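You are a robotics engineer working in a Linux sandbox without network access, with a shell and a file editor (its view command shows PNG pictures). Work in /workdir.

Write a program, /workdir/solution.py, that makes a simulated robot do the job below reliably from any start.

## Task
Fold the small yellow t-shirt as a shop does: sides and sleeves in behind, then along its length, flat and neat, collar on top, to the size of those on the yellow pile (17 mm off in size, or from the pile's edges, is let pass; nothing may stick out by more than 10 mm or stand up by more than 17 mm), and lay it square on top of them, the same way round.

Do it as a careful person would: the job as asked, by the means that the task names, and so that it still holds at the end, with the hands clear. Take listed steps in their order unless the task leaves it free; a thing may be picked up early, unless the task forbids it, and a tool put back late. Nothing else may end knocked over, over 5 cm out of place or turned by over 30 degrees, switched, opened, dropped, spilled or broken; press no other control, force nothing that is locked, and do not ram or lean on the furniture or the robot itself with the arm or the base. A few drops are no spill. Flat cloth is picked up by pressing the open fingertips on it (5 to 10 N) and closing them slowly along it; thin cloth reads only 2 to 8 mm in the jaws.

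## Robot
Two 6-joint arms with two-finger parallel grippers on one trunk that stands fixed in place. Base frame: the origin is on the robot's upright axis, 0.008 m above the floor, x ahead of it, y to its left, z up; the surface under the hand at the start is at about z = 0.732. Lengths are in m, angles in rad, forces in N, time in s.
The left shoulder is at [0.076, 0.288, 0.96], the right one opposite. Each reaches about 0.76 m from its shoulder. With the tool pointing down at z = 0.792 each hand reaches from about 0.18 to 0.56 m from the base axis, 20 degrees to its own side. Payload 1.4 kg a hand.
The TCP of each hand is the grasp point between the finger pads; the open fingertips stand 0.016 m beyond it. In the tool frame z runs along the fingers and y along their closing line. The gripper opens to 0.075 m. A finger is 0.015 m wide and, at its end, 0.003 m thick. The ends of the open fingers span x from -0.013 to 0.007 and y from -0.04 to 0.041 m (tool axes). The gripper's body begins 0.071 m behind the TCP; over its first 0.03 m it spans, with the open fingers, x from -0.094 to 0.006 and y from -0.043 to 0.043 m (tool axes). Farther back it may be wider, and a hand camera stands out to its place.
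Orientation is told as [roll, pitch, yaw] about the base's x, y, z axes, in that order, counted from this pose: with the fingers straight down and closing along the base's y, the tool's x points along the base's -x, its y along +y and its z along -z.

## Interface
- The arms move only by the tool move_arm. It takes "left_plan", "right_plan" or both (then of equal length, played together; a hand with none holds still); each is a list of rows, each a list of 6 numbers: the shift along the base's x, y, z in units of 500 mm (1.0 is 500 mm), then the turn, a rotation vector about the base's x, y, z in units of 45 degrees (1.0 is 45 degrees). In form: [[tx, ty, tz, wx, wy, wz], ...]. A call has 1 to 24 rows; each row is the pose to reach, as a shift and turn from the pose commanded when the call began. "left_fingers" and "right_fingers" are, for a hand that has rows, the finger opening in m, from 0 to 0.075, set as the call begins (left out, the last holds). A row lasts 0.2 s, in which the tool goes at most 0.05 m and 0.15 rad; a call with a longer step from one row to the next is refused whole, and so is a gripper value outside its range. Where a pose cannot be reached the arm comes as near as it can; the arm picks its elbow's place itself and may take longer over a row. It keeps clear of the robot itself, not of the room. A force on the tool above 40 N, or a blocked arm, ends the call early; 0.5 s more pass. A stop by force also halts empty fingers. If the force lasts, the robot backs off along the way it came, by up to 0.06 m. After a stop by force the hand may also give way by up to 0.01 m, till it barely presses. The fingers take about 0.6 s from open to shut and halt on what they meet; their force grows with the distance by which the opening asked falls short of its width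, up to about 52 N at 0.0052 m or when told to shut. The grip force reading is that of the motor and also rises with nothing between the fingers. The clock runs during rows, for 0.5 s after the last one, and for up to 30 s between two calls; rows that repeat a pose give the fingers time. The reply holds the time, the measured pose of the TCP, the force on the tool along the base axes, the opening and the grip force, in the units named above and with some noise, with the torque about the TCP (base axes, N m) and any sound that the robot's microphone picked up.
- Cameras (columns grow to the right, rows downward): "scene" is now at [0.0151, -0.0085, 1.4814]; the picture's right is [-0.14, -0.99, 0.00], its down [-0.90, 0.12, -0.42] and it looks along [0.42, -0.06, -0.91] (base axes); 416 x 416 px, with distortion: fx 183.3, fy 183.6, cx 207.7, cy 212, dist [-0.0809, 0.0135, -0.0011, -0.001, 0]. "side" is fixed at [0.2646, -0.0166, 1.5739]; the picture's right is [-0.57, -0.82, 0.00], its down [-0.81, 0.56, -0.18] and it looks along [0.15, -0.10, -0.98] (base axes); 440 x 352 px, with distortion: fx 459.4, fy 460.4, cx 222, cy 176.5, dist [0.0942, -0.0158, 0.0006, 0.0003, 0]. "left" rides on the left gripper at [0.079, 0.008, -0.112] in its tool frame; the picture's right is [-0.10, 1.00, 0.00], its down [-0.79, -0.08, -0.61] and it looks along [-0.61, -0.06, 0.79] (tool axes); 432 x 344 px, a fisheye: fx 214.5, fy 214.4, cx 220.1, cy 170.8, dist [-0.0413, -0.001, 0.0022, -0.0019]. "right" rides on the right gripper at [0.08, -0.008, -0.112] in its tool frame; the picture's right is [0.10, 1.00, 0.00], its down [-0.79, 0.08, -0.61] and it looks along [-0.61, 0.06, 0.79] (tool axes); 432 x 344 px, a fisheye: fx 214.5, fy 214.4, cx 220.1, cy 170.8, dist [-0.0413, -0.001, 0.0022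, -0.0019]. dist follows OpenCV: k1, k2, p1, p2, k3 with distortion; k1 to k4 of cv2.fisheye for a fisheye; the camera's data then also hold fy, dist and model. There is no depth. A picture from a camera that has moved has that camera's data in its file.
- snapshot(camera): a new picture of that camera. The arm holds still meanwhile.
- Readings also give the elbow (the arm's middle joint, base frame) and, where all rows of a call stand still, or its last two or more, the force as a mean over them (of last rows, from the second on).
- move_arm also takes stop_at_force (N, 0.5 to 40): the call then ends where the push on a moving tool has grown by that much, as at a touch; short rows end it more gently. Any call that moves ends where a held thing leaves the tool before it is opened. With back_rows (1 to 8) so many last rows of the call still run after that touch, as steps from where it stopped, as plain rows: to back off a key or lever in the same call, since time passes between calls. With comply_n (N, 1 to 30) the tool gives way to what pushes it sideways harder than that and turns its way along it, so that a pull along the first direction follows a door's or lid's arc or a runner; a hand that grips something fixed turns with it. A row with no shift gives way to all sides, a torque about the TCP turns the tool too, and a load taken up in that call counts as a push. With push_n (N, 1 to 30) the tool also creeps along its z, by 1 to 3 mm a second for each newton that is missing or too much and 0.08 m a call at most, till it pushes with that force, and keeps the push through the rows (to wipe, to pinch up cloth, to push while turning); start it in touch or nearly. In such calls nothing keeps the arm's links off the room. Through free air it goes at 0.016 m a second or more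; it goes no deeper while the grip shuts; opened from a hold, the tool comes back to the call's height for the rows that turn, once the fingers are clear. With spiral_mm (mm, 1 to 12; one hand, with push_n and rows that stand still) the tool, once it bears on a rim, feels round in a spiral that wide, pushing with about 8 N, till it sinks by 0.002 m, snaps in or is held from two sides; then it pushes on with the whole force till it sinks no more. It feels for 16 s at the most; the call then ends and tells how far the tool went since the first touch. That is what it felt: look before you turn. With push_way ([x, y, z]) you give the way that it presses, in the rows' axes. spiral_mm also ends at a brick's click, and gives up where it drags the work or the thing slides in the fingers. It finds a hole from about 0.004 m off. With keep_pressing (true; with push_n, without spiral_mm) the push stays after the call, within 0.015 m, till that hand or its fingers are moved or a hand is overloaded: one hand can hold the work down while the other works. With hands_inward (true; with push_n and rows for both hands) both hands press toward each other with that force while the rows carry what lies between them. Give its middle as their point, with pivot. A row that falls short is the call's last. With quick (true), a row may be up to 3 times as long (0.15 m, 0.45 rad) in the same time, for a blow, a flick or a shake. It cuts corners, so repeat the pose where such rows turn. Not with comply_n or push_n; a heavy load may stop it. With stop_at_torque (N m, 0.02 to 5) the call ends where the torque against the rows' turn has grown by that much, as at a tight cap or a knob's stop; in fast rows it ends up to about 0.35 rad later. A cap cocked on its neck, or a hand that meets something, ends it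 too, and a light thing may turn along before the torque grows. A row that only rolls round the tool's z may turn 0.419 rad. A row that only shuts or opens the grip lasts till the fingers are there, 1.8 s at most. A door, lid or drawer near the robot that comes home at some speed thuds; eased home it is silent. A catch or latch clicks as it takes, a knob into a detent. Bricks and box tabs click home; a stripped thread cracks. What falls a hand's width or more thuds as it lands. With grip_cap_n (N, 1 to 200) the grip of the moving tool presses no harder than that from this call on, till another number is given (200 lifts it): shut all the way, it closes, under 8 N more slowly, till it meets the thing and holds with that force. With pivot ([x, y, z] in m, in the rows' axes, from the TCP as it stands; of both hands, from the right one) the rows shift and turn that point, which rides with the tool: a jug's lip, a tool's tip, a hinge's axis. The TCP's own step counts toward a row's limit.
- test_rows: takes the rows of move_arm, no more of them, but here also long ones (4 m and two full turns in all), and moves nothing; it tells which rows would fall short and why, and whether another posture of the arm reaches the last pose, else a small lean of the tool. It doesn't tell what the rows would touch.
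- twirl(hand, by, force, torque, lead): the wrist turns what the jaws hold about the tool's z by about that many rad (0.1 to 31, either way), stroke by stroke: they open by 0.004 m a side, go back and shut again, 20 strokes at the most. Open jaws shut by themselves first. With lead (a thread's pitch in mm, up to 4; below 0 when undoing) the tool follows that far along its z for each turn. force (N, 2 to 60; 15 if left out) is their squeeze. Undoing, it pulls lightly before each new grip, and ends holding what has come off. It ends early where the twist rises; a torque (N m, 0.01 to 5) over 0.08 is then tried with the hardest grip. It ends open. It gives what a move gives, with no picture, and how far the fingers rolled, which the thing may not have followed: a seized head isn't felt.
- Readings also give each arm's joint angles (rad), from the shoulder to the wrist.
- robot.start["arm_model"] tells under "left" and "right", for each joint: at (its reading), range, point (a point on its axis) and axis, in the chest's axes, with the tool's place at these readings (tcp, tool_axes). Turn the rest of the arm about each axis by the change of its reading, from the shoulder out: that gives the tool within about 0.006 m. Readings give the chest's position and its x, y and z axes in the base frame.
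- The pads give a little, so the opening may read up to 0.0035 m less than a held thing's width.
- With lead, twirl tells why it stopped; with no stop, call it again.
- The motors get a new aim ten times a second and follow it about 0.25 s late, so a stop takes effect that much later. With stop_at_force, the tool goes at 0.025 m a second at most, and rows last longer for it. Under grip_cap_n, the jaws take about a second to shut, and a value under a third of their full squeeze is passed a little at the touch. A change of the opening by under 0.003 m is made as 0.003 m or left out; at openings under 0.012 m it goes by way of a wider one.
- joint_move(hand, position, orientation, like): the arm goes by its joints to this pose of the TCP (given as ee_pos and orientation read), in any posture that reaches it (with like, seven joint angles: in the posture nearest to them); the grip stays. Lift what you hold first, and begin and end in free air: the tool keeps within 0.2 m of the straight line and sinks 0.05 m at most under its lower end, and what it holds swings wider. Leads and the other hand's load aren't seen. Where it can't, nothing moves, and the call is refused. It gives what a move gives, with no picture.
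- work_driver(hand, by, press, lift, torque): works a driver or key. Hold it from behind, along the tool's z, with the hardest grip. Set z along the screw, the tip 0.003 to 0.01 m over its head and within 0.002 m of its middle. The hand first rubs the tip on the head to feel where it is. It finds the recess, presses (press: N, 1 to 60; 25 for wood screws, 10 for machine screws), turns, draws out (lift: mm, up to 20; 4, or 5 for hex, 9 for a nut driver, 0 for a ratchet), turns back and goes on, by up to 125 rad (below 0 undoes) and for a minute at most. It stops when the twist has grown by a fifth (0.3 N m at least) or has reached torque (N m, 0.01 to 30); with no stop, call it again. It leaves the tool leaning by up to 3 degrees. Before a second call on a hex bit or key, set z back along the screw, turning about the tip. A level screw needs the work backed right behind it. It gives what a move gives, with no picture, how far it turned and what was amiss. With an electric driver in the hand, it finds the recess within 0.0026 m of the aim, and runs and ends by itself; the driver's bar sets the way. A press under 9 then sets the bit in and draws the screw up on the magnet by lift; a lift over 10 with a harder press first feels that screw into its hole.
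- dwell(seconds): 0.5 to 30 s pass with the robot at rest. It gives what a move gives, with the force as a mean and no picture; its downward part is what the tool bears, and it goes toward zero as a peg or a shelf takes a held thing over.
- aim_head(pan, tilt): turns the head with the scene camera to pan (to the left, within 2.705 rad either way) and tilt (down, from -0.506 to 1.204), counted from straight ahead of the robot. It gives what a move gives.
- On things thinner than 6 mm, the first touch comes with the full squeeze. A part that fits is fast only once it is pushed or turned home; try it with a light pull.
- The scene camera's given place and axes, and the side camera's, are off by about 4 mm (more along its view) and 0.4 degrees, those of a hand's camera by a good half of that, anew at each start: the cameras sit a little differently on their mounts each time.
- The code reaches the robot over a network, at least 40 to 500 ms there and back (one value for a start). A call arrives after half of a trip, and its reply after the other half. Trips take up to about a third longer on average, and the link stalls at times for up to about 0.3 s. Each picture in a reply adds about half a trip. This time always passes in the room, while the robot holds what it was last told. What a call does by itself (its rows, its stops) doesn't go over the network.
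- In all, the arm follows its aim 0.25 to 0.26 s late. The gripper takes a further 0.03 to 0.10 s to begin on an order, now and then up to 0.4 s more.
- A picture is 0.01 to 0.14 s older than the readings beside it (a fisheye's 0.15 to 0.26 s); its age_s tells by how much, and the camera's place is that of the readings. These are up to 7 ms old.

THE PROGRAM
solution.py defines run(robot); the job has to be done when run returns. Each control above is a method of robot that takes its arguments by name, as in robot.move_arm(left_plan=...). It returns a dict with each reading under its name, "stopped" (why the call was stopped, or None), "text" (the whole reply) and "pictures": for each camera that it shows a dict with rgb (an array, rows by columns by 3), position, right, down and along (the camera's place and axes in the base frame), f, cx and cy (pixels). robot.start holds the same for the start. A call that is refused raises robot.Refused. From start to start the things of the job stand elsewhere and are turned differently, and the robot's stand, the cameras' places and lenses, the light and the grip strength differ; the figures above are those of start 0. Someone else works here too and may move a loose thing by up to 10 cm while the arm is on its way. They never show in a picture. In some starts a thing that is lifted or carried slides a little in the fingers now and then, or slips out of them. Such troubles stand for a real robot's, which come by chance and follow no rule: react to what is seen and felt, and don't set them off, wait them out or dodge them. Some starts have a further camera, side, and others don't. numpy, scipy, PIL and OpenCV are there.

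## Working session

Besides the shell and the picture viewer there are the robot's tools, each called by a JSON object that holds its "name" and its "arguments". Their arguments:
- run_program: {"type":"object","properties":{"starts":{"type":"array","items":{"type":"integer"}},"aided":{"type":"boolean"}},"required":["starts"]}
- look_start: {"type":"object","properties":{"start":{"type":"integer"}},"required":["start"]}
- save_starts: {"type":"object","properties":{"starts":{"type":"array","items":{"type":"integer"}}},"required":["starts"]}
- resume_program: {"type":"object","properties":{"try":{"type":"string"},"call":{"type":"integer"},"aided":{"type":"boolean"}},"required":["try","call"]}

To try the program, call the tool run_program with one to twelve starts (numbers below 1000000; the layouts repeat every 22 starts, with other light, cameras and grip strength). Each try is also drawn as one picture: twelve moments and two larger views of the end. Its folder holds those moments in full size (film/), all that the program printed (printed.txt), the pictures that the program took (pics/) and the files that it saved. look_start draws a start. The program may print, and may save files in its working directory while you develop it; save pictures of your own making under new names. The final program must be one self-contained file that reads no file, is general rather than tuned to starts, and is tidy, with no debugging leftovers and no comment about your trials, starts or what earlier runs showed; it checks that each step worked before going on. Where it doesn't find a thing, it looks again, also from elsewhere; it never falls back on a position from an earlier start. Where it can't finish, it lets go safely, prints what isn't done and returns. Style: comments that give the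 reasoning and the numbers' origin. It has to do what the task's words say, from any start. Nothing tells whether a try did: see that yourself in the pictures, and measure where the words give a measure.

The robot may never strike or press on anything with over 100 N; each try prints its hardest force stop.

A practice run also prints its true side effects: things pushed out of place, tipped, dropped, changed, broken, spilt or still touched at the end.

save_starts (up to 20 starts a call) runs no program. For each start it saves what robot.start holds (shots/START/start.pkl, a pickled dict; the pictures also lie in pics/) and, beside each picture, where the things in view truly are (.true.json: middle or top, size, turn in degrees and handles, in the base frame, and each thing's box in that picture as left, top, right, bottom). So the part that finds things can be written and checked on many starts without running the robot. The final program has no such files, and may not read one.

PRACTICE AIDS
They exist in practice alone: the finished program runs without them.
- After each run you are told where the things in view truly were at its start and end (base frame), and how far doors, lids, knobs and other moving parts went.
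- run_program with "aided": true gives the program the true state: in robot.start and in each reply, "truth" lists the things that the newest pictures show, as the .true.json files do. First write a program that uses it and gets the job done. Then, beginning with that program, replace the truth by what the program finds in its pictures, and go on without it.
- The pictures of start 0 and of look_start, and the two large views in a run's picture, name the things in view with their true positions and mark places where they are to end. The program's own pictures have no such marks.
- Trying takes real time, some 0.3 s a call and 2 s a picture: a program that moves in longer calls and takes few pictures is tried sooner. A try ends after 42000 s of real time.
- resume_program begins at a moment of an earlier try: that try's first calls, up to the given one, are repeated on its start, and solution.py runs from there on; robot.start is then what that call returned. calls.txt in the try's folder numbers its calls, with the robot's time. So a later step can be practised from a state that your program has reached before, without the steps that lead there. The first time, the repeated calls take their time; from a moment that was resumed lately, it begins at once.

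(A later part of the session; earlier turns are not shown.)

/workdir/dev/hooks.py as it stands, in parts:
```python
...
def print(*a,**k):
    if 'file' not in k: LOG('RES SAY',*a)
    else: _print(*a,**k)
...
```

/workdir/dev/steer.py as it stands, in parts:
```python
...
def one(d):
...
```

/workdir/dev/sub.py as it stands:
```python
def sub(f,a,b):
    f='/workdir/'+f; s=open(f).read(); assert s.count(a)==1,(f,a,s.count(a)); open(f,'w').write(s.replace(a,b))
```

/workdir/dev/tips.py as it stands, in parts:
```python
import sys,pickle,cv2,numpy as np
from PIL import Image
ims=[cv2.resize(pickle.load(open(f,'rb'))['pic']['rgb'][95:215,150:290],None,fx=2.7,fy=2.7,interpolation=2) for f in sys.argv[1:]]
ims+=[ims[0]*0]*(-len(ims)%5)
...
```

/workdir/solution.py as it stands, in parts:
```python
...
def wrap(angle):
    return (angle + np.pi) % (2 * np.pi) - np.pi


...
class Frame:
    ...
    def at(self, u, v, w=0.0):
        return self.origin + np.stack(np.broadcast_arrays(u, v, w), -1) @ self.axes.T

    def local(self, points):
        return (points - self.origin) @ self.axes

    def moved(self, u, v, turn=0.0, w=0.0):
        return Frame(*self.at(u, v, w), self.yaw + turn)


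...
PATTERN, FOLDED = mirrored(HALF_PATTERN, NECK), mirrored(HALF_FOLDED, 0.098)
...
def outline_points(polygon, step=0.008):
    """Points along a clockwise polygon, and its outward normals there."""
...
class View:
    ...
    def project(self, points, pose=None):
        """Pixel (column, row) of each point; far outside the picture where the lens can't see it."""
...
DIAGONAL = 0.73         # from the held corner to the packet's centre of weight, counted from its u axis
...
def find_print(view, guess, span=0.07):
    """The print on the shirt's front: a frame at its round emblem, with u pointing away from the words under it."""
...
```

```bash
cd /workdir && cat src/g_place.py
```

```text
# ---------------------------------------------------------------------------
# Laying the folded shirt on the pile
# ---------------------------------------------------------------------------

# Only the right hand reaches the pile, and a shirt that hangs from one hand comes unfolded. So the hand takes
# the right corner of the fold, which holds all layers, and draws the packet up over the pile's far left corner.
PACKET = FOLDED * [1.02, 1.04]
PRINT_HEIGHT = 0.025    # the packet's thickness at its print
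DIAGONAL = 0.73         # from the held corner to the packet's centre of weight, counted from its u axis
# Drawn by a corner, the packet follows like a trailer whose axle lies on that diagonal,
# this far behind the packet's middle and behind the fingers.
AXLE, DRAWBAR = 0.1, 0.21
# Straight along the diagonal it would hook over the pile's corner like a cap, and take the top shirt along.
SLANT = 0.4
# Cloth pulled round the pile's edge grips it like a rope on a capstan. So the fingers start high, and come down
# by this slope to the packet's own thickness over the pile.
DRAW_SLOPE, DRAW_HEIGHT = 0.3, 0.02
CORNER_OPENING = 0.055
# The jaws close along the diagonal. They lean so that one fingertip meets the table as the other meets the packet.
CORNER_HEADING, CORNER_LEAN = -0.8, 0.25
CORNER_GIVE = np.array([0.2, 0.75, 0.1])        # at this pinch only the pitch may be far off
INWARD = np.array([-np.sin(CORNER_HEADING), np.cos(CORNER_HEADING)])
CREEP = 0.005           # the upper half, with the print, creeps toward the fingers, ahead of the packet's outline
TOLERANCE = 0.017       # from the task


def find_print(view, guess, span=0.07):
    """The print on the shirt's front: a frame at its round emblem, with u pointing away from the words under it."""
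    grid = np.stack(np.meshgrid(*[0.0015 * np.arange(-100, 101)] * 2, indexing="ij"), -1)
    ink, radius = view.classes(guess.at(grid[..., 0], grid[..., 1])) < 1, np.linalg.norm(grid, axis=-1)
    # The emblem is a disc of 32 mm radius with bare cloth round it; the words lie 45 to 70 mm from its middle.
    disc, rim = radius[69:-69, 69:-69] < 0.033, abs(radius[69:-69, 69:-69] - 0.041) < 0.005
    score = cv2.filter2D(np.float32(ink), -1, disc / disc.sum() - 1.5 * rim / rim.sum()) * (radius < span)
    if score.max() < 0.25:
        return None
    middle, spots = grid.reshape(-1, 2)[score.argmax()], grid[ink]
    for _ in range(2):
        middle = spots[np.linalg.norm(spots - middle, axis=1) < 0.04].mean(0)
    away = np.sum(middle - spots[abs(np.linalg.norm(spots - middle, axis=1) - 0.056) < 0.013], axis=0)
    return guess.moved(*middle, np.arctan2(away[1], away[0]))


def triangulate_print(views, guess):
    """Where the emblem is, by these pictures' lines of sight (the first one's if they don't meet), or None."""
    rows, sums = [0.2 * UP[None]], [0.2 * guess.origin[2:]]     # the guessed height counts a little too
    for view in views:
        emblem = find_print(view, guess)
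        if emblem:
            sight = unit(emblem.origin - view.pose[0])
            rows.append(np.eye(3) - np.outer(sight, sight))
            sums.append(rows[-1] @ emblem.origin)
    if len(rows) == 1:
        return None
    rows, sums = np.vstack(rows), np.concatenate(sums)
    point = np.linalg.lstsq(rows, sums, rcond=None)[0]
    NOTE("tri", len(rows) // 3, np.linalg.norm(rows @ point - sums) * 1e3, (point[2] - guess.origin[2]) * 1e3)
    return point if np.linalg.norm(rows @ point - sums) < 0.007 else triangulate_print(views[:1], guess)


def measure_packet(view, guess):
    """The packet as seen from above, in a frame at its middle, with its size and its emblem's place."""
    emblem = find_print(view, guess.moved(0, 0, w=PRINT_HEIGHT))
    if emblem is None:
        raise Trouble("the folded shirt does not show its front")
    if np.cos(emblem.yaw - guess.yaw) < 0:
        guess = guess.moved(0.0, 0.0, np.pi)
    packet = Piece(view, search(view, PACKET, guess, 0.012, 0.06), -LENGTH / 2, LENGTH / 2, 0.02)
    if min(len(packet.near), len(packet.far)) < 8:
        raise Trouble("the folded shirt's ends can't be made out")
    near, far = np.median(packet.near[:, 0]), np.sort(packet.far[:, 0])[-2]
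    packet = Piece(view, packet.frame.moved((near + far) / 2, 0.0), (near - far) / 2, (far - near) / 2, 0.02)
    packet.length, packet.emblem = far - near, packet.frame.local(emblem.origin)[:2]
    packet.size = np.array([packet.length, packet.widths.mean()])
    NOTE("packet", packet.length * 1e3, packet.widths * 1e3, guess.local(packet.frame.origin)[:2] * 1e3, np.degrees(wrap(packet.frame.yaw - guess.yaw)), "em", packet.emblem * 1e3)
    return packet


def locate_packet(view, guess, span):
    frame, share = fit_outline(view, PACKET, search(view, PACKET, guess, 0.012, span), 0.012, (5, 4))
    NOTE("located", share * 100, guess.local(frame.origin)[:2] * 1e3, np.degrees(wrap(frame.yaw - guess.yaw)))
    if share < 0.3:
        raise Trouble("the folded shirt can't be made out")
    return frame, view


def starting_place(rig, view):
    """Where the packet is drawn from: 4 cm off the pile, at as little slant as reach and free table allow."""
    def check(slant):
        spot = rig.pile.moved(0.0, 0.0, DIAGONAL).moved(AXLE, 0.0, slant).at(0.2, 0.0)
        place = Frame(*spot[:2], rig.cal.table, rig.pile.yaw + slant)
        if (min(distance(hand, spot) for hand in HANDS) > SLIDE_REACH - 0.022
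                or beyond(place.at(*outline_points(1.23 * PACKET)[0].T)) > 0.004):
            raise Trouble("there is no room beside the pile")
        return place

    beyond = overhang_gauge(view, rig.cal.table)
    return first_plan(check, np.append(np.arange(SLANT, 1.1, 0.05), 0.0))


def plan_slide(rig, start, goal):
    """One hand presses on the packet's middle and takes it to the goal, or part of the way there."""
    def plan(option):
        turn, end, hand = option
        way = [Frame(*(start.origin + s * (end - start.origin)), start.yaw + s * turn) for s in np.linspace(0, 1, 12)]
        if min(pile_distance(rig, frame, PACKET) for frame in way[1:]) < min(0.012, pile_distance(rig, start, PACKET)):
            raise Trouble("the pile is in the way")
        far = max(way[0], way[-1], key=lambda frame: distance(hand, frame.origin))
        if distance(hand, far.origin) > SLIDE_REACH:
            raise Trouble("the folded shirt is out of reach")
        # Far out, the hand has to slant along the arm, and to press on the near side of the middle.
        heading = bearing(hand, far.origin) - far.yaw
        u, v = min(0.0, PRESS_REACH + 0.01 - distance(hand, far.origin)) * np.array([np.cos(heading), np.sin(heading)])
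        if abs(turn) > 0.6:     # a wide turn needs the wrist's roll in both directions
            heading = bearing(hand, (start.origin + end) / 2) - start.yaw - turn / 2
        return plan_shove(rig, start, way[-1], {hand: (u, v, heading, 0.0)})

    turn = wrap(goal.yaw - start.yaw)
    aside = goal.origin + 0.1 * rig.pile.axes[:, 1]     # from here the way to the goal is free of the pile
    ends = [goal.origin] + [start.origin + share * (aside - start.origin) for share in (1.0, 0.7, 0.5, 0.3, 0.0)]
    return first_plan(plan, [(turn * part, end, hand) for part in (1.0, 0.5) for end in ends for hand in HANDS[::-1]])


def bring_beside_pile(rig, frame):
    """Turn and slide the packet to its starting place, and measure both it and the pile afresh."""
    for _ in range(2 * TRIES):
        TAG("turn", frame.moved(-0.22, 0))
        frame, view = look_for(rig, frame.origin, lambda view, span: locate_packet(view, frame, span))
        goal = starting_place(rig, view)
        NOTE("goal", np.degrees(goal.yaw - rig.pile.yaw), goal.local(frame.origin)[:2] * 1e3, np.degrees(wrap(frame.yaw - goal.yaw)), pile_distance(rig, frame, PACKET) * 1e3)
        # A nearly stretched arm hardly turns the packet and may push it out of reach, so more is left to the draw.
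        stretched = min(distance(hand, goal.origin) for hand in HANDS) > CARRY_REACH
        off, askew = (0.04, 0.28) if stretched else (0.03, 0.12)
        if (np.linalg.norm(frame.origin - goal.origin) < off and abs(wrap(frame.yaw - goal.yaw)) < askew
                and pile_distance(rig, frame, PACKET) > 0.018):
            TAG("pile2", rig.pile.moved(-0.22, 0))
            find_pile(rig)
            TAG("packet", frame.moved(-0.22, 0))
            packet = measure_packet(look_from_above(rig, frame), frame)
            if abs(packet.size - np.ptp(PACKET, axis=0)).max() > TOLERANCE + 0.005:     # measured to about 5 mm
                raise Trouble("the folded shirt has not come out at the pile's size")
            if np.cos(packet.frame.yaw - goal.yaw) > 0.9:       # the outline alone doesn't tell collar from fold
                return packet
            frame = packet.frame
        else:
            frame = shove(rig, view, plan_slide(rig, frame, goal))
    raise Trouble("the folded shirt could not be brought beside the pile")


def corner_pose(rig, corner, height, give=LOOSE):
    """The right hand's pose at the origin of a frame that is turned like the packet."""
    angles = corner.yaw + CORNER_HEADING, 0.0, CORNER_LEAN
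    return {"right": rig.ease("right", corner.at(0.0, 0.0, height), angles, give)}


def draw_onto_pile(rig, corner, grip, emblem):
    """Draw the held packet home, steering by its print. grip and emblem are places (u, v) on the packet.

    Returns the corner's last frame, and whether the packet has arrived.
    """
    def place(hitch, turn):
        return track.moved(*hitch, turn - DIAGONAL)

    def drawbar(turn):
        return np.array([np.cos(turn), np.sin(turn)])

    # In the track's frame the packet comes in along +u; hitch is the fingers' place and home their goal.
    track = rig.pile.moved(0.0, 0.0, DIAGONAL)
    home, target = (track.local(rig.pile.at(*spot))[:2] for spot in (grip, emblem))
    hitch, turn = track.local(corner.origin)[:2], wrap(corner.yaw - rig.pile.yaw)
    axle = hitch - home + DRAWBAR * (drawbar(turn) - drawbar(0.0))
    if np.linalg.norm(axle) > 0.13:
        # Up over the pile's edge, and straight for the axle's goal until the print lies on top.
        start, turn = hitch, np.arctan2(axle[1], axle[0])
        hitch = home + [DRAWBAR, 0.0] + (0.115 - DRAWBAR) * drawbar(turn)
        path = [corner_pose(rig, place(start + share * (hitch - start), turn), height)
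                for share, height in ((0.1, 0.024), (0.3, 0.044), (0.8, 0.055), (1.0, DRAW_HEIGHT + 0.1 * DRAW_SLOPE))]
    else:
        path = [corner_pose(rig, place(hitch, turn), DRAW_HEIGHT)]
    for _ in range(2 * TRIES):
        if not carry(rig, path, step=0.017):
            return place(track.local(rig.tip("right")[0])[:2], turn), False
        guess = place(hitch, turn).moved(*(emblem - grip), w=PRINT_HEIGHT)
        seen = triangulate_print([rig.look("right"), rig.look()], guess)
        # Unseen, the print is taken to follow the fingers; the pinch has gathered 15 mm of the cloth between them.
        middle = (track.local(guess.origin) - [0.015, 0, 0] if seen is None else track.local(seen))[:2] - target
        askew = np.arcsin(np.clip((middle[1] - hitch[1] + home[1]) / (target[0] - home[0]), -0.9, 0.9))
        along, aside = middle + [CREEP, 0.0] + AXLE * (drawbar(askew) - drawbar(0.0))
        NOTE("at", np.array([along, aside]) * 1e3, np.degrees(askew))
        if along < 0.004 and abs(askew) < 0.045:     # a smaller swing is lost in the play of the pinched cloth
            break
        # The axle is steered for its line two thirds of the way ahead. A last step of 12 mm is kept
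        # for the error that is left then, and at the goal the packet is swung square.
        step = np.clip(along - 0.012 if along > 0.02 else along, 0.0, 0.028)
        turn = np.clip(np.arctan2(aside, max(along * 2 / 3, 0.038)), -0.8, 0.8) * (along > 0.007)
        # At a slant the axle's place is unsure, so a wide swing back is followed by a look before the next step.
        straighter = np.clip(turn, *sorted((0.0, askew)))
        if abs(askew - straighter) > 0.2:
            step, turn = 0.0, straighter
        swung = hitch + DRAWBAR * (drawbar(askew) - drawbar(turn)) - 0.3 * step * drawbar(turn)
        hitch = swung - 0.7 * step * drawbar(turn)
        height = DRAW_HEIGHT + DRAW_SLOPE * max(along - step, 0.0)
        path = [corner_pose(rig, place(spot, turn), height) for spot in (swung, hitch)]
    return place(hitch, turn), True


def lay_on_pile(rig, frame):
    packet = None
    rig.face(rig.pile.at(0.1, 0.2))
    for _ in range(TRIES):
        if packet is None:
            packet = bring_beside_pile(rig, frame)
            # The outer fingertip comes down 6 mm beyond the corner, which is rounded by 3 percent.
            grip = (-0.97 * np.array([packet.length, packet.widths[0]]) / 2
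                    + INWARD * (CORNER_OPENING / 2 * np.cos(CORNER_LEAN) - 0.006))
            corner = packet.frame.moved(*grip)
        poses = [corner_pose(rig, corner, *step) for step in ((0.09, LOOSE), (0.016, CORNER_GIVE), (0.03, LOOSE))]
        # Under 2.5 mm, the jaws hold only the upper half.
        if pinch(rig, rig.look(), *poses, CORNER_OPENING, 0.0025) is not None:
            TAG("drag", rig.pile.moved(-0.22, 0))
            corner, arrived = draw_onto_pile(rig, corner, grip, packet.emblem)
            if arrived:
                release(rig, lambda way, up: corner_pose(rig, corner.moved(*(-way * INWARD)), DRAW_HEIGHT + up),
                        way=0.03, opening=0.03)
            let_go(rig, ["right"])
            if arrived or np.linalg.norm(rig.pile.local(corner.origin)[:2] - grip) < 0.02:
                return
        frame = Frame(*corner.at(*-grip)[:2], rig.cal.table, corner.yaw)
        if np.linalg.norm(rig.pile.local(frame.origin)[:2]) > 0.19:     # still on the table: begin again
            packet = None
        else:
            emblem = find_print(look_from_above(rig, corner), corner.moved(*(packet.emblem - grip), w=0.015))
            if emblem:
                corner = Frame(*emblem.origin[:2], rig.pile.origin[2], corner.yaw).moved(*(grip - packet.emblem))
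    raise Trouble("the folded shirt could not be held by its corner")


def pat_flat(rig):
    """Press once near each corner: the pinches and the fold's ends leave puffs there of up to 6 mm."""
    def pose(spot, height, give):
        return {"right": rig.ease("right", rig.pile.at(*spot, height), (rig.pile.yaw, 0.0, 0.0), give)}

    # With the jaws 5 cm apart, the fingertips stay 25 mm from the edges, which could curl up and catch on them.
    NOTE("top", TOP(rig))
    for spot in ((-0.083, -0.04), (-0.083, 0.04), (0.067, 0.04), (0.067, -0.04)):
        over, down = pose(spot, 0.08, LOOSE), pose(spot, 0.018, LEVEL)
        rig.travel(over, fingers=0.05)
        if not rig.go(down):
            rig.stay(down, 4, **SHOVE)
        rise(rig, over)
        NOTE("top", TOP(rig))
    rig.park()


def inspect(rig):
    """Measure the shirt on the pile against the task's tolerance, and say how it lies."""
    TAG("laid", rig.pile.moved(-0.22, 0))
    packet = measure_packet(look_from_above(rig, rig.pile), rig.pile)
    size, wanted = packet.size, np.ptp(FOLDED, axis=0)
    corners = np.array([[1, 1], [1, -1], [-1, -1], [-1, 1]]) / 2
    off = abs(rig.pile.local(packet.frame.at(*(corners * size).T))[:, :2] - corners * wanted).max()
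    print(f"The shirt measures {1e3 * size[1]:.0f} x {1e3 * size[0]:.0f} mm, those of the pile "
          f"{1e3 * wanted[1]:.0f} x {1e3 * wanted[0]:.0f} mm; its edges are within {1e3 * off:.0f} mm of theirs.")
    if max(off, *abs(size - wanted)) > TOLERANCE:
        raise Trouble("its size or its place is farther off than is let pass")


# ---------------------------------------------------------------------------
# The job
# ---------------------------------------------------------------------------

def run(robot):
    rig = Rig(robot)
    to_do = ["folding the sides in", "folding along the length", "laying the shirt square on the pile"]
    try:
        rig.park()
        shirt = calibrate(rig)
        find_pile(rig)
        for side in (-1, 1):
            shirt = fold_side(rig, shirt, side)
        to_do.pop(0)
        packet = fold_length(rig, shirt)
        to_do.pop(0)
        lay_on_pile(rig, packet)
        TAG("pat", rig.pile)
        pat_flat(rig)
        inspect(rig)
        print("Done.")
    except Exception as why:        # whatever has gone wrong, the hands must not be left on the cloth
        NOTE("FAIL", TRACE())
        print(f"Not done: {', '.join(to_do)} ({why}).")
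        try:
            let_go(rig, HANDS)
        except (Trouble, robot.Refused) as why:
            print(f"The hands could not be taken clear ({why}).")
```

View /tmp/a.png

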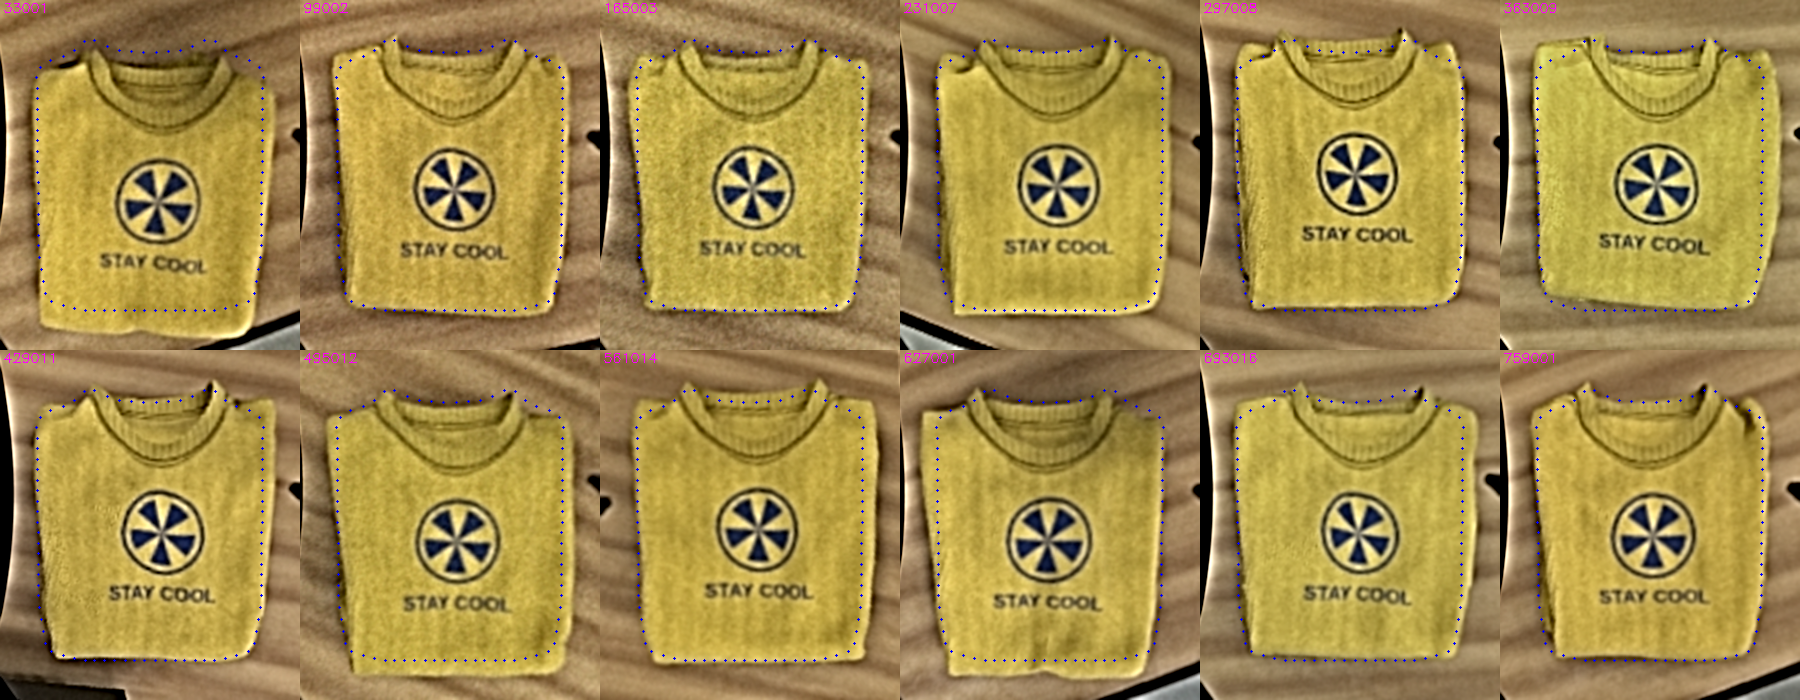

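```bash
cd /workdir && python3 dev/steer.py 061; cat runs/061_start33001/printed.txt; ls runs/061_start33001
```

```text
061_start33001  98:-35/ 19  98:-105/-25  79:-122/-47  63:-82/-37  51:-14/-10  29: 26/ 26  33:-106/-33  24:-115/-40 -19: 23/ 16 -17: 11/ 14 | emb -19  14 -4.7 out -11   9 -1.9 y0 -3.6
061_start99002  95:-34/ -7  72:-48/-24  65:  0/  1  40: -7/ -3  12: -7/ -3  -4: -9/ -4  -6:  1/ -1 | emb  -4  -2 -1.7 out  -2  -1 -0.1 y0 0.3
061_start165003  94:-38/ -4  73:-69/-28  40:-36/-16  11: -6/ -1  -3:-16/ -5  -7:  5/  4 | emb  -6   1 -1.8 out  -1   2  0.8 y0 -2.6
061_start231007 103:-37/ -3  84:-65/-27  75:-22/-10  48: -4/ -2  21: -1/ -0   8:-11/ -4  -4:-10/ -4  -6:  0/ -1 | emb  -5  -4 -2.4 out  -3  -1 -0.0 y0 -2.5
061_start297008  99:-38/-15  70:-19/-10  39: -2/ -1  13: -9/ -4  -4: -4/ -3 | emb  -0  -5 -2.2 out   4  -4  1.5 y0 -3.9
061_start363009 101:-39/-20  75:  5/ -4  50: 37/ 14  21: 35/ 17   8: -6/ -3  -4: -4/ -4 | emb  -1  -5 -4.3 out  -1  -6 -0.4 y0 -8.3
061_start429011 101:-40/ -8  75:-52/-24  69: -8/ -4  41: -4/ -0  16:-18/ -8  -4:-14/ -7  -7: -1/ -2 | emb  -5  -5 -3.6 out   0  -4 -0.7 y0 -5.0
061_start495012  99:-37/ -2  82:-70/-27  50:-44/-20  19:  2/  1  10:-10/ -2  -3:-24/ -8 -10:  4/  1 | emb -11   2 -3.1 out  -7   2  2.7 y0 -6.4
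061_start561014 102:-33/  3  87:-75/-30  79:-35/-15  49: -9/  2  29:-58/-24   9:-39/-17  -6: -5/ -0 | emb  -3  -5  1.3 out  -1  -6  0.3 y0 -4.6
061_start627001  90:-33/ 19  91:-107/-20  73:-123/-42  43:-119/-52  17:-24/-19  17: 58/ 27  13:  9/ 14  17:-88/-27  14:-98/-33 -13: 19/  9 -12:  7/  7 | emb -12   8 -4.5 out  -1   8  1.7 y0 -2.5
061_start693016 100:-41/ -8  75:-53/-21  46:-23/ -8  18:-14/ -3   8:-29/-10  -3:-31/-12  -8: -3/ -1 | emb  -6  -5 -3.8 out  -1  -4  0.1 y0 -6.6
061_start759001  89:-35/ 13  92:-113/-40  83:-74/-28  79:-33/-12  53:-17/  1  34:-81/-34  11:-50/-21  -5:-20/ -8  -8:  1/  1 | emb  -7  -1 -1.0 out   2  -2  0.3 y0 -0.2
The shirt measures 182 x 223 mm, those of the pile 181 x 218 mm; its edges are within 20 mm of theirs.
Not done: laying the shirt square on the pile (its size or its place is farther off than is let pass).
cal.pkl
calls.txt
film
film.png
pics
printed.txt
solution.py
```

```bash
cd /workdir && cat dev/steer.py; echo ------; cat dev/s8.py; echo -----; cat dev/final.sh; diff <(cat solution.py) runs/061_start33001/solution.py && echo same
```

```text
"""steer.py RUN...: hitch and emblem tracks of the draw, for clean and dev tries -> /tmp/steer.pkl"""
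import sys
RUNS=sys.argv[1:]
src=open('/workdir/dev/clean.py').read().split("ds=sorted")[0]
exec(src); __name__='__main__'
for c in (Frame,View,Piece): c.__module__='__main__'
def NOTE(*a): pass
def one(d):
    s=d.split('start')[1]; rig=Fake(d); c=d+'/cal.pkl'; dev=os.path.exists(d+'/log.txt')
    if dev: q=pickle.load(open(f'/workdir/state/cal_{s}.pkl','rb')); rig.cal.errors,rig.cal.table=q['errors'],q['table']
    elif os.path.exists(c): rig.cal.errors,rig.cal.table=pickle.load(open(c,'rb'))
    else: calibrate(rig); pickle.dump((rig.cal.errors,rig.cal.table),open(c,'wb'))
    fs=sorted(glob.glob(d+'/pics/*.png'))
    hand=[(k,view_of(rig,f)) for k,f in enumerate(fs) if k>len(fs)-40 and 'scene' not in f and 'side' not in f]
    high=[(k,v) for k,v in hand if v.tip[2]-rig.cal.table>0.17 and v.tip[0]>0.17]
    low=[(k,v) for k,v in hand if v.tip[2]-rig.cal.table<0.125 and 'scene' in fs[min(k+1,len(fs)-1)]]
    pre=[v for k,v in high if k<low[0][0]]; end=high[-1][1]
    v=pre[-2]; P,sh=fit_pile(v,search(v,FOLDED,Frame(*v.tip[:2],rig.cal.table+0.04,-1.5),PILE_EDGE,0.25,np.pi/2,0.008))
    v=pre[-1]; K0=measure_packet(v,search(v,PACKET,Frame(*P.at(0.15,0.25)[:2],rig.cal.table,P.yaw+0.6),0.012,0.12,0.6,0.008))
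    K=measure_packet(end,P)
    grip=-0.97*np.array([K0.length,K0.widths[0]])/2+INWARD*(CORNER_OPENING/2*np.cos(CORNER_LEAN)-0.006)
    T=P.moved(0,0,DIAGONAL); home,target=(T.local(P.at(*x))[:2] for x in(grip,K0.emblem)); rows=[]; views=[]
    for k,v in low:
        v=view_of(rig,fs[k]); v.warmth=View(v.lens).warmth
        A=rot(rot_vector(v.told[1]@MOUNT['right'][1].T)); tcp,ax=rig.cal.true_pose('right',v.told[0]-A@MOUNT['right'][0],A); tip=tcp+ax@TIP
        turn=wrap(Rotation.from_matrix(ax@DOWN).as_euler('ZXY')[0]-CORNER_HEADING-P.yaw)
        w=View(pic(fs[k+1])); w.pose=rig.cal.camera_pose('scene',w,None)
        h=T.local(tip); g=T.moved(*h[:2],turn-DIAGONAL).moved(*(K0.emblem-grip),w=PRINT_HEIGHT)
        e=triangulate_print([v,w],g); f=find_print(v,g)
        if e is None: continue
        rows.append([*(h[:2]-home)*1e3,h[2]*1e3,np.degrees(turn),*(T.local(e)[:2]-target)*1e3,T.local(e)[2]*1e3,np.degrees(wrap(f.yaw-P.yaw)) if f else np.nan]); views.append((v,w))
    E=find_print(end,P.moved(0,0,w=PRINT_HEIGHT))
    fin=[*(T.local(E.origin)[:2]-target)*1e3,np.degrees(wrap(E.yaw-P.yaw)),*T.local(K.frame.origin)[:2]*1e3,np.degrees(wrap(K.frame.yaw-P.yaw))]
    E0=find_print(pre[-1],K0.frame.moved(0,0,w=PRINT_HEIGHT))
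    return dict(name=d.split('/')[-1],rows=np.array(rows),fin=np.array(fin),yaw0=np.degrees(wrap(E0.yaw-K0.frame.yaw)),start=np.array([*T.local(K0.frame.origin)[:2]*1e3,np.degrees(wrap(K0.frame.yaw-P.yaw))]),P=P,size=(K0.length,*K0.widths),grip=grip,arm=target-home)
if RUNS:
  out=[]
  for r in RUNS:
    for d in sorted(glob.glob(f'/workdir/runs/{r}_start*'),key=lambda s:int(s.split('start')[1])):
        try: o=one(d)
        except Exception as e: print(d,repr(e)); continue
        out.append(o); print(o['name'],' '.join('%3.0f:%3.0f/%3.0f'%(x[4],x[1],x[5]) for x in o['rows']),'| emb %3.0f %3.0f %4.1f out %3.0f %3.0f %4.1f'%tuple(o['fin']),'y0 %.1f'%o['yaw0'])
  pickle.dump(out,open('/tmp/steer.pkl','wb'))
------
src=open('/workdir/dev/sfit.py').read().split("if __name__")[0]; exec(src.replace("new=body+(a+b)*d\n","new=body+min(a+b,np.linalg.norm(ax-body))*d\n"))
r=least_squares(lambda p:np.concatenate([predict(o,*p)[1:] for o in D]),[80,2,0,0,0],loss='soft_l1'); print(r.x.round(2),r.fun.std()); G=r.x
for o in D:
    o['a']=least_squares(lambda p:np.append(predict(o,p[0],*G[1:])[1:],(p[0]-G[0])/20),[80]).x[0]; R=o['rows']; o['b']=np.median(np.linalg.norm(R[:,4:6]-R[:,:2]+[o['arm'][0]*1e3,0],axis=1))
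AB=np.array([(o['a'],o['b']) for o in D]); print('a,b',AB.mean(0).round(),AB.std(0).round(),np.corrcoef(AB.T)[0,1].round(2),'a/b',(AB[:,0]/AB[:,1]).mean().round(2),(AB[:,0]/AB[:,1]).std().round(2))
def sim(o,rng,A,true_b,c,kk,back,last=12,shift=0):
    a=o['a']+rng.normal(0,8); R=o['rows']; arm=o['arm'][0]*1e3
    h=R[0,:2]-[arm,shift]; E=R[0,4:6]-[0,shift]; b=np.linalg.norm(E-h); st=(E+a*unit(E-h),h,0.); swings=0; turn=lt=0
    for k in range(12):
        m=E+rng.normal(0,0.7,2); askew=np.arcsin(np.clip((m[1]-h[1])/arm,-.9,.9)); B=A+110
        if true_b: askew=np.arctan2(*(m-h)[::-1]); B=A+np.linalg.norm(m-h)
        along,aside=m+[5,0]+A*(e(askew)-e(0))
        if along<4 and abs(askew)<0.035: break
        step=np.clip(along-last if along>last+8 else along,0,28); lt=turn or lt; turn=np.clip(np.arctan2(aside,max(c,kk*along)),-.8,.8)*(along>7)
        eased=np.clip(turn,*sorted((0,askew)))
        if abs(askew-eased)>back and along>7: step,turn=0,eased
        swings+=abs(turn-askew)
        sw=h+B*(e(askew)-e(turn))-0.3*step*e(turn); h=sw-0.7*step*e(turn); nz=rng.normal(0,0.25 if along>85 else 0.1)
        for x in (sw,h): st,E=advance(st,x,a,b,G[1],lambda x,y:G[2]+G[3]*x/100+G[4]*y/50+nz)
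    return E[0]+5,E[1],k,swings,abs(lt)
for args in [(100,0,30,.75,9),(100,0,30,.75,.25),(100,0,30,.75,.2),(100,0,30,.75,.15),(100,0,30,.75,.2,12,5),(100,0,36,.75,.2,12,5),(100,0,36,.65,.2,12,5),(100,0,30,.65,.2,12,5),(100,0,40,.6,.2,12,5),(100,0,30,.75,.2,12,10)]:
    rng=np.random.default_rng(0); X=np.array([sim(o,rng,*args) for o in D[:35] for _ in range(24)])
    print(args,'along %.1f±%.1f  aside %.1f±%.1f  p98 %.1f steps %.1f swings %.2f last %.2f'%(X[:,0].mean(),X[:,0].std(),X[:,1].mean(),X[:,1].std(),np.percentile(abs(X[:,1]-X[:,1].mean()),98),*X[:,2:].mean(0)))
-----
#!/bin/bash
cd /workdir; cat src/[a-y]_*.py | grep -vE '^\s*(NOTE|TAG)\(' > solution.py; grep -nE 'NOTE|TAG|HEM\(|TRACE|open\(' solution.py; python3 -c "import solution"; python3 -m pyflakes solution.py 2>/dev/null; wc solution.py; awk 'length>120{print FILENAME": "FNR": "length}' solution.py
same
```

View /workdir/runs/061_start33001/film.png

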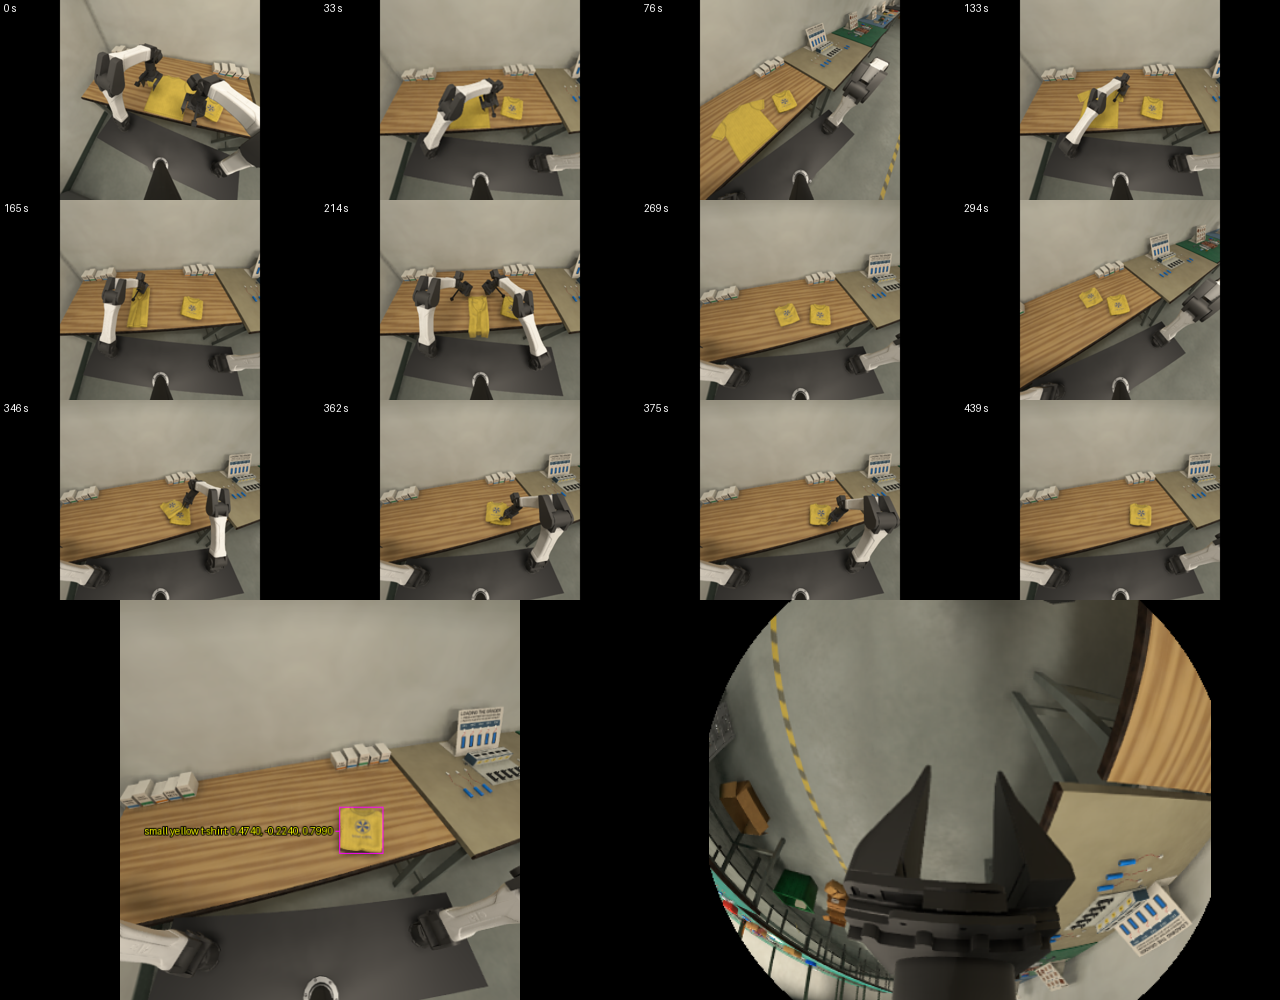

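```bash
cd /workdir && cat > dev/s10.py <<'EOF'
import sys
NAMES=sys.argv[1:]; sys.argv=sys.argv[:1]
exec(open('/workdir/dev/steer.py').read())
D=pickle.load(open('/tmp/steer.pkl','rb'))
np.set_printoptions(linewidth=200,suppress=True,precision=1)
rowsI=[]
for o in D:
    if not any(o['name'].endswith('start'+n) for n in NAMES): continue
    P=o['P']; T=P.moved(0,0,DIAGONAL); print(o['name'],o['start'],o['arm']*1e3); print(o['rows'])
    home=T.local(P.at(*o['grip']))[:2]; target=home+o['arm']
    top,bot=[],[]
    for r,(v,w) in zip(o['rows'],o['views']):
        g=np.stack(np.meshgrid(np.arange(0.26,-0.18,-0.0025),np.arange(0.22,-0.22,-0.0025),indexing='ij'),-1)
        out=[]
        for view,lst in((v,top),(w,bot)):
            pts=T.at(g[...,0],g[...,1],r[6]*1e-3)
            px=view.project(pts.reshape(-1,3)) if hasattr(view,'project') else None
            px=np.float32(px).reshape(*g.shape[:2],-1)
            im=cv2.remap(view.lens['rgb'] if isinstance(view.lens,dict) else view.rgb,px[...,0],px[...,1],cv2.INTER_LINEAR).copy()
            f=lambda x,y:(int((0.22-y)/0.0025),int((0.26-x)/0.0025))
            cv2.circle(im,f(*(target+r[4:6]*1e-3)),2,(255,0,0),-1); cv2.circle(im,f(*(home+r[:2]*1e-3)),2,(0,255,255),-1)
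            for q in T.local(P.at(*outline_points(FOLDED)[0].T))[::3]: cv2.circle(im,f(*q[:2]),0,(0,0,255),-1)
            lst.append(im)
            e=find_print(view,T.moved(*(target+r[4:6]*1e-3),-DIAGONAL,w=r[6]*1e-3))
            out.append((*((T.local(e.origin)[:2]-target)*1e3),np.degrees(wrap(e.yaw-P.yaw))) if e else (np.nan,)*3)
        print(np.array(out).ravel())
    rowsI+= [np.hstack(top),np.hstack(bot)]
W=max(r.shape[1] for r in rowsI)
Image.fromarray(np.vstack([np.pad(r,((0,0),(0,W-r.shape[1]),(0,0))) for r in rowsI])).save('/tmp/c.png')
EOF
grep -n "class View" -A45 solution.py; sed -n 1,30p dev/clean.py
```

```text
190:class View:
191-    """A picture, its camera's pose (columns of axes: right, down, along) and its colour classes."""
192-
193-    def __init__(self, picture):
194-        self.lens = picture
195-        self.rgb = np.asarray(picture["rgb"], np.float32)
196-        self.told = (np.array(picture["position"], float),
197-                     np.array([picture[k] for k in ("right", "down", "along")], float).T)
198-        self.pose = self.told
199-        # Logarithms make the measures blind to brightness; the offset calms dark, grainy pixels.
200-        red, green, blue = np.moveaxis(np.log(cv2.GaussianBlur(self.rgb, (0, 0), 0.6) + 12), -1, 0)
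201-        self.warmth = red - blue                # cloth and wood; not the grey robot or room
202-        tint = 2 * green - red - blue           # cloth about 0.63, wood about 0.15
203-        # The black arms can take on a warm cast, but have under half the table's brightness.
204-        self.warmth[red < np.median(red[self.warmth > 0.35]) - 0.5] = 0.0
205-        warm = tint[self.warmth > 0.35]
206-        cloth, wood = warm[warm > 0.4], warm[warm <= 0.4]
207-        level = (np.median(cloth) + np.median(wood)) / 2 if min(len(cloth), len(wood)) > 300 else 0.4
208-        self.yellow = tint - level              # above 0 on yellow cloth
209-
210-    def project(self, points, pose=None):
211-        """Pixel (column, row) of each point; far outside the picture where the lens can't see it."""
212-        position, axes = pose or self.pose
213-        x, y, z = np.moveaxis((points - position) @ axes, -1, 0)
214-        k = self.lens["dist"]
215-        radius = np.hypot(x, y).clip(1e-9)
216-        angle = np.arctan2(radius, z)
217-        if self.lens["model"] == "fisheye":
218-            t = angle**2
219-            scale = angle * (1 + t * (k[0] + t * (k[1] + t * (k[2] + t * k[3])))) / radius
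220-            col, row, seen = x * scale, y * scale, angle < 1.35
221-        else:
222-            a, b = x / z.clip(0.02), y / z.clip(0.02)
223-            t = a * a + b * b
224-            scale = 1 + t * (k[0] + t * (k[1] + t * k[4]))
225-            col = a * scale + 2 * k[2] * a * b + k[3] * (t + 2 * a * a)
226-            row = b * scale + k[2] * (t + 2 * b * b) + 2 * k[3] * a * b
227-            seen = angle < 1.08
228-        pixels = np.stack([self.lens["f"] * col + self.lens["cx"], self.lens["fy"] * row + self.lens["cy"]], -1)
229-        return np.where(seen[..., None], pixels, -1e3)
230-
231-    @staticmethod
232-    def sample(image, pixels, outside=np.nan):
233-        return map_coordinates(image, [pixels[..., 1], pixels[..., 0]], order=1, cval=outside)
234-
235-    def classes(self, points):
"""clean.py RUN: replay the calibration of a clean try, then show pile / packet / end from above"""
import sys
ARGS=sys.argv[1:]
__name__='x'
exec(open('/workdir/dev/recal.py').read())
from multiprocessing import Pool
def view_of(rig,f):
    v=View(pic(f)); cam='right' if 'right' in os.path.basename(f) else 'left'
    A=rot(rot_vector(v.told[1]@MOUNT[cam][1].T)); rd=(v.told[0]-A@MOUNT[cam][0],A)
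    v.pose=rig.cal.camera_pose(cam,v,rd); v.warmth[:]=1; v.tip=rig.cal.true_pose(cam,*rd)[0]; return v
def top(v,P,h,label):
    q=0.0008; g=0.14-np.arange(int(0.28/q))*q; hh=0.12-np.arange(int(0.24/q))*q
    uv=v.project(P.at(g[:,None],hh,h)).astype(np.float32); a=cv2.remap(v.lens['rgb'],uv[...,0],uv[...,1],2).astype(np.float32); a*=190/np.percentile(a[...,0],80)
    y=a.mean(2); a=(a+3*(cv2.GaussianBlur(y,(0,0),1)-cv2.GaussianBlur(y,(0,0),6))[...,None]).clip(0,255).astype(np.uint8)
    for u,w in outline_points(FOLDED,0.008)[0]: cv2.circle(a,(int((0.12-w)/q),int((0.14-u)/q)),1,(0,0,255),-1)
    cv2.putText(a,label,(3,12),0,0.45,(255,0,255)); return a
def one(d):
    s=d.split('start')[1]; rig=Fake(d); c=d+'/cal.pkl'
    if os.path.exists(c): rig.cal.errors,rig.cal.table=pickle.load(open(c,'rb'))
    else:
        calibrate(rig); pickle.dump((rig.cal.errors,rig.cal.table),open(c,'wb'))
    fs=[f for f in sorted(glob.glob(d+'/pics/*.png')) if ('right' in os.path.basename(f) or 'left' in os.path.basename(f)) and int(os.path.basename(f)[:3])>54]
    vs=[v for v in (view_of(rig,f) for f in fs) if v.tip[2]-rig.cal.table>0.15]
    def guess(v):
        p,A=v.pose; return p
    # pile pictures: the first, and the third from last
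    def pile_of(v):
        best=(None,0)
        g=Frame(*v.tip[:2],rig.cal.table+0.04,-1.5)
        g=search(v,FOLDED,g,PILE_EDGE,0.25,np.pi/2,0.008)
```

```bash
cd /workdir && python3 dev/s10.py 33001 627001 759001 495012
```

```text
061_start33001 [279.7  74.6  20.6] [114.9 -12.7]
[[ 123.6  -35.2   48.5   21.2   98.4   18.9   28.  -138.8]
 [ 142.  -105.    37.5   43.    98.2  -24.6   25.     nan]
 [ 117.8 -121.6   32.5   42.1   79.1  -46.6   25.5 -161.4]
 [  90.5  -82.4   35.3   28.1   63.   -36.8   30.8 -173.9]
 [  72.8  -14.2   36.4    4.2   51.2   -9.8   31.8 -171.9]
 [  48.3   25.9   26.8   -7.2   29.3   25.6   26.7  150.7]
 [  69.1 -105.9   22.7   34.4   32.7  -32.8   25.6 -162.2]
 [  61.6 -115.2   21.    39.8   23.6  -40.1   25.5 -161.6]
 [   6.7   22.8   19.5    0.8  -18.5   16.    29.3  112.8]
 [   5.9   11.2   18.2    0.6  -17.5   13.6   26.9  132.3]]Traceback (most recent call last):
  File "/workdir/dev/s10.py", line 12, in <module>
    for r,(v,w) in zip(o['rows'],o['views']):
                                 ~^^^^^^^^^
KeyError: 'views'
```

```bash
cd /workdir && python3 - <<'EOF'
exec(open('dev/sub.py').read())
s=open('dev/s10.py').read()
s=s.replace("exec(open('/workdir/dev/steer.py').read())","exec(open('/workdir/dev/steer.py').read().replace('return dict(name','return dict(views=views,name'))")
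s=s.replace("D=pickle.load(open('/tmp/steer.pkl','rb'))","D=[one(sorted(glob.glob('/workdir/runs/*_start'+n))[-1]) for n in NAMES]")
s=s.replace("Image.fromarray","from PIL import Image\nImage.fromarray")
open('dev/s10.py','w').write(s)
EOF
python3 dev/s10.py 33001 627001 759001 495012
```

```text
061_start33001 [279.7  74.6  20.6] [114.9 -12.7]
[[ 123.6  -35.2   48.5   21.2   98.4   18.9   28.  -138.8]
 [ 142.  -105.    37.5   43.    98.2  -24.6   25.     nan]
 [ 117.8 -121.6   32.5   42.1   79.1  -46.6   25.5 -161.4]
 [  90.5  -82.4   35.3   28.1   63.   -36.8   30.8 -173.9]
 [  72.8  -14.2   36.4    4.2   51.2   -9.8   31.8 -171.9]
 [  48.3   25.9   26.8   -7.2   29.3   25.6   26.7  150.7]
 [  69.1 -105.9   22.7   34.4   32.7  -32.8   25.6 -162.2]
 [  61.6 -115.2   21.    39.8   23.6  -40.1   25.5 -161.6]
 [   6.7   22.8   19.5    0.8  -18.5   16.    29.3  112.8]
 [   5.9   11.2   18.2    0.6  -17.5   13.6   26.9  132.3]]
[ 101.4   17.7 -137.3   96.7   20.6 -149.1]
[   nan    nan    nan   98.2  -24.5 -177.7]
[  79.8  -46.6 -161.4   78.9  -46.4  170.7]
[  62.4  -36.4 -175.8   63.7  -38.1 -178.8]
[  52.4  -10.8 -177.6   50.4   -8.4 -168.4]
[  29.2   24.9 -172.2   29.3   26.7    0. ]
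[  32.4  -32.5 -160.3   32.9  -33.     0. ]
[  23.   -39.8 -161.3   24.   -40.2    0. ]
[-18.5  16.  112.  -18.7  16.8  68.6]
[-17.1  12.1 128.9 -17.5  15.3   0. ]
061_start627001 [283.4  77.4  21. ] [122.1  -8.9]
[[ 120.5  -33.    48.    21.7   90.5   19.4   11.8 -133.2]
 [ 141.2 -107.1   36.    42.9   90.6  -20.5   24.4 -130.1]
 [ 118.3 -123.3   30.    43.6   72.8  -42.    20.7 -152.3]
 [  77.4 -118.7   25.1   35.1   42.9  -52.1   21.9  178.1]
 [  41.7  -23.6   28.4    6.4   16.8  -19.4   27.   134.8]
 [  43.6   58.2   22.4  -18.7   16.6   27.3   22.9  -14.9]
 [  36.9    8.5   24.4   -0.4   12.5   13.9   22.3   -2.4]
 [  51.   -87.5   19.5   28.3   17.4  -27.1   23.9 -174. ]
 [  50.7  -98.2   20.4   32.9   14.1  -32.7   23.4 -172.3]
 [  12.6   18.8   18.6    0.6  -12.6    9.    25.5   65.7]
 [  11.6    7.2   19.3    0.4  -11.5    7.3   23.1    5.4]]
[  84.4   22.3 -145.7   94.4   16.9 -151.5]
[  89.8  -20.5 -130.7   90.9  -20.7 -159. ]
[  71.3  -42.  -153.9   73.2  -42.3 -173.1]
[  41.6  -51.7  174.7   43.5  -52.6 -175.8]
[ 17.3 -19.7 142.5  16.5 -18.8   0. ]
[ 16.1  27.8 -15.4  17.   27.4  61.5]
[12.  14.2 -2.  12.6 14.   0. ]
[  16.3  -26.6  177.9   17.8  -27.7 -152.9]
[ 12.8 -32.2 177.5  14.6 -33.4   0. ]
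[-12.4   8.5  66.9 -12.4   9.9   0. ]
[-11.2   6.1   5.4 -11.5   8.6   0. ]
061_start759001 [284.9  75.3  24.2] [113.5  -5.6]
[[ 121.9  -35.    50.7   22.6   88.5   13.1   30.7 -126.5]
 [ 144.8 -112.6   38.5   42.9   91.7  -40.4   25.     nan]
 [ 118.   -73.7   43.6   27.5   83.1  -28.3   25.     nan]
 [ 104.4  -33.    46.1   12.    79.1  -12.3   25.     nan]
 [  74.9  -16.8   37.6    5.5   53.5    1.    25.7 -121.1]
 [  65.8  -81.2   30.2   24.6   34.2  -33.5   25.6  116.8]
 [  36.1  -50.    25.    15.3   11.4  -21.4   25.4   23.6]
 [  17.9  -19.9   22.1    5.9   -4.9   -7.9   25.8   21.6]
 [  16.2    1.3   21.8    0.5   -8.3    1.5   26.6   36.5]]
[  92.5   12.3 -124.1   87.2   14.1 -144.9]
[   nan    nan    nan   91.8  -40.5 -167.4]
[   nan    nan    nan   83.   -28.2 -161.9]
[   nan    nan    nan   79.1  -12.2 -152.3]
[  53.4    1.  -121.2   53.5    0.9    0. ]
[ 33.7 -33.3 124.2  34.4 -33.9   0. ]
[ 11.3 -21.3  23.7  11.6 -21.8   0. ]
[-5.1 -7.7 24.6 -4.9 -8.2  0. ]
[-8.6  2.7 46.  -8.3  0.1  0. ]
061_start495012 [292.6  76.6  25.4] [114.9  -8.3]
[[ 125.2  -36.7   52.5   22.5   98.9   -1.8   22.5 -155.8]
 [ 107.3  -69.5   42.9   23.3   82.2  -26.5   26.8 -157. ]
 [  69.7  -43.9   37.6   12.4   49.6  -20.    20.6   39.3]
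 [  36.7    1.6   28.7   -0.9   18.9    1.4   18.6   11.4]
 [  27.1   -9.7   23.9    2.8   10.5   -2.1   18.5   17.3]
 [  13.2  -24.4   21.4    7.1   -3.3   -8.    18.4   15.6]
 [  10.     4.2   19.2    0.5  -10.     1.2   19.    43. ]]
[  95.9    0.2 -155.6   99.7   -3.8 -170.6]
[  82.6  -27.  -157.3   82.1  -26.4 -163. ]
[ 48.7 -19.5  15.1  50.  -20.6   0. ]
[17.6  2.7 -1.3 19.1  0.4  0. ]
[ 9.2 -0.9  2.7 10.6 -2.8  0. ]
[-4.6 -6.6  8.  -3.  -8.9  0. ]
[-10.9   2.6  23.   -9.9   1.    0. ]
```

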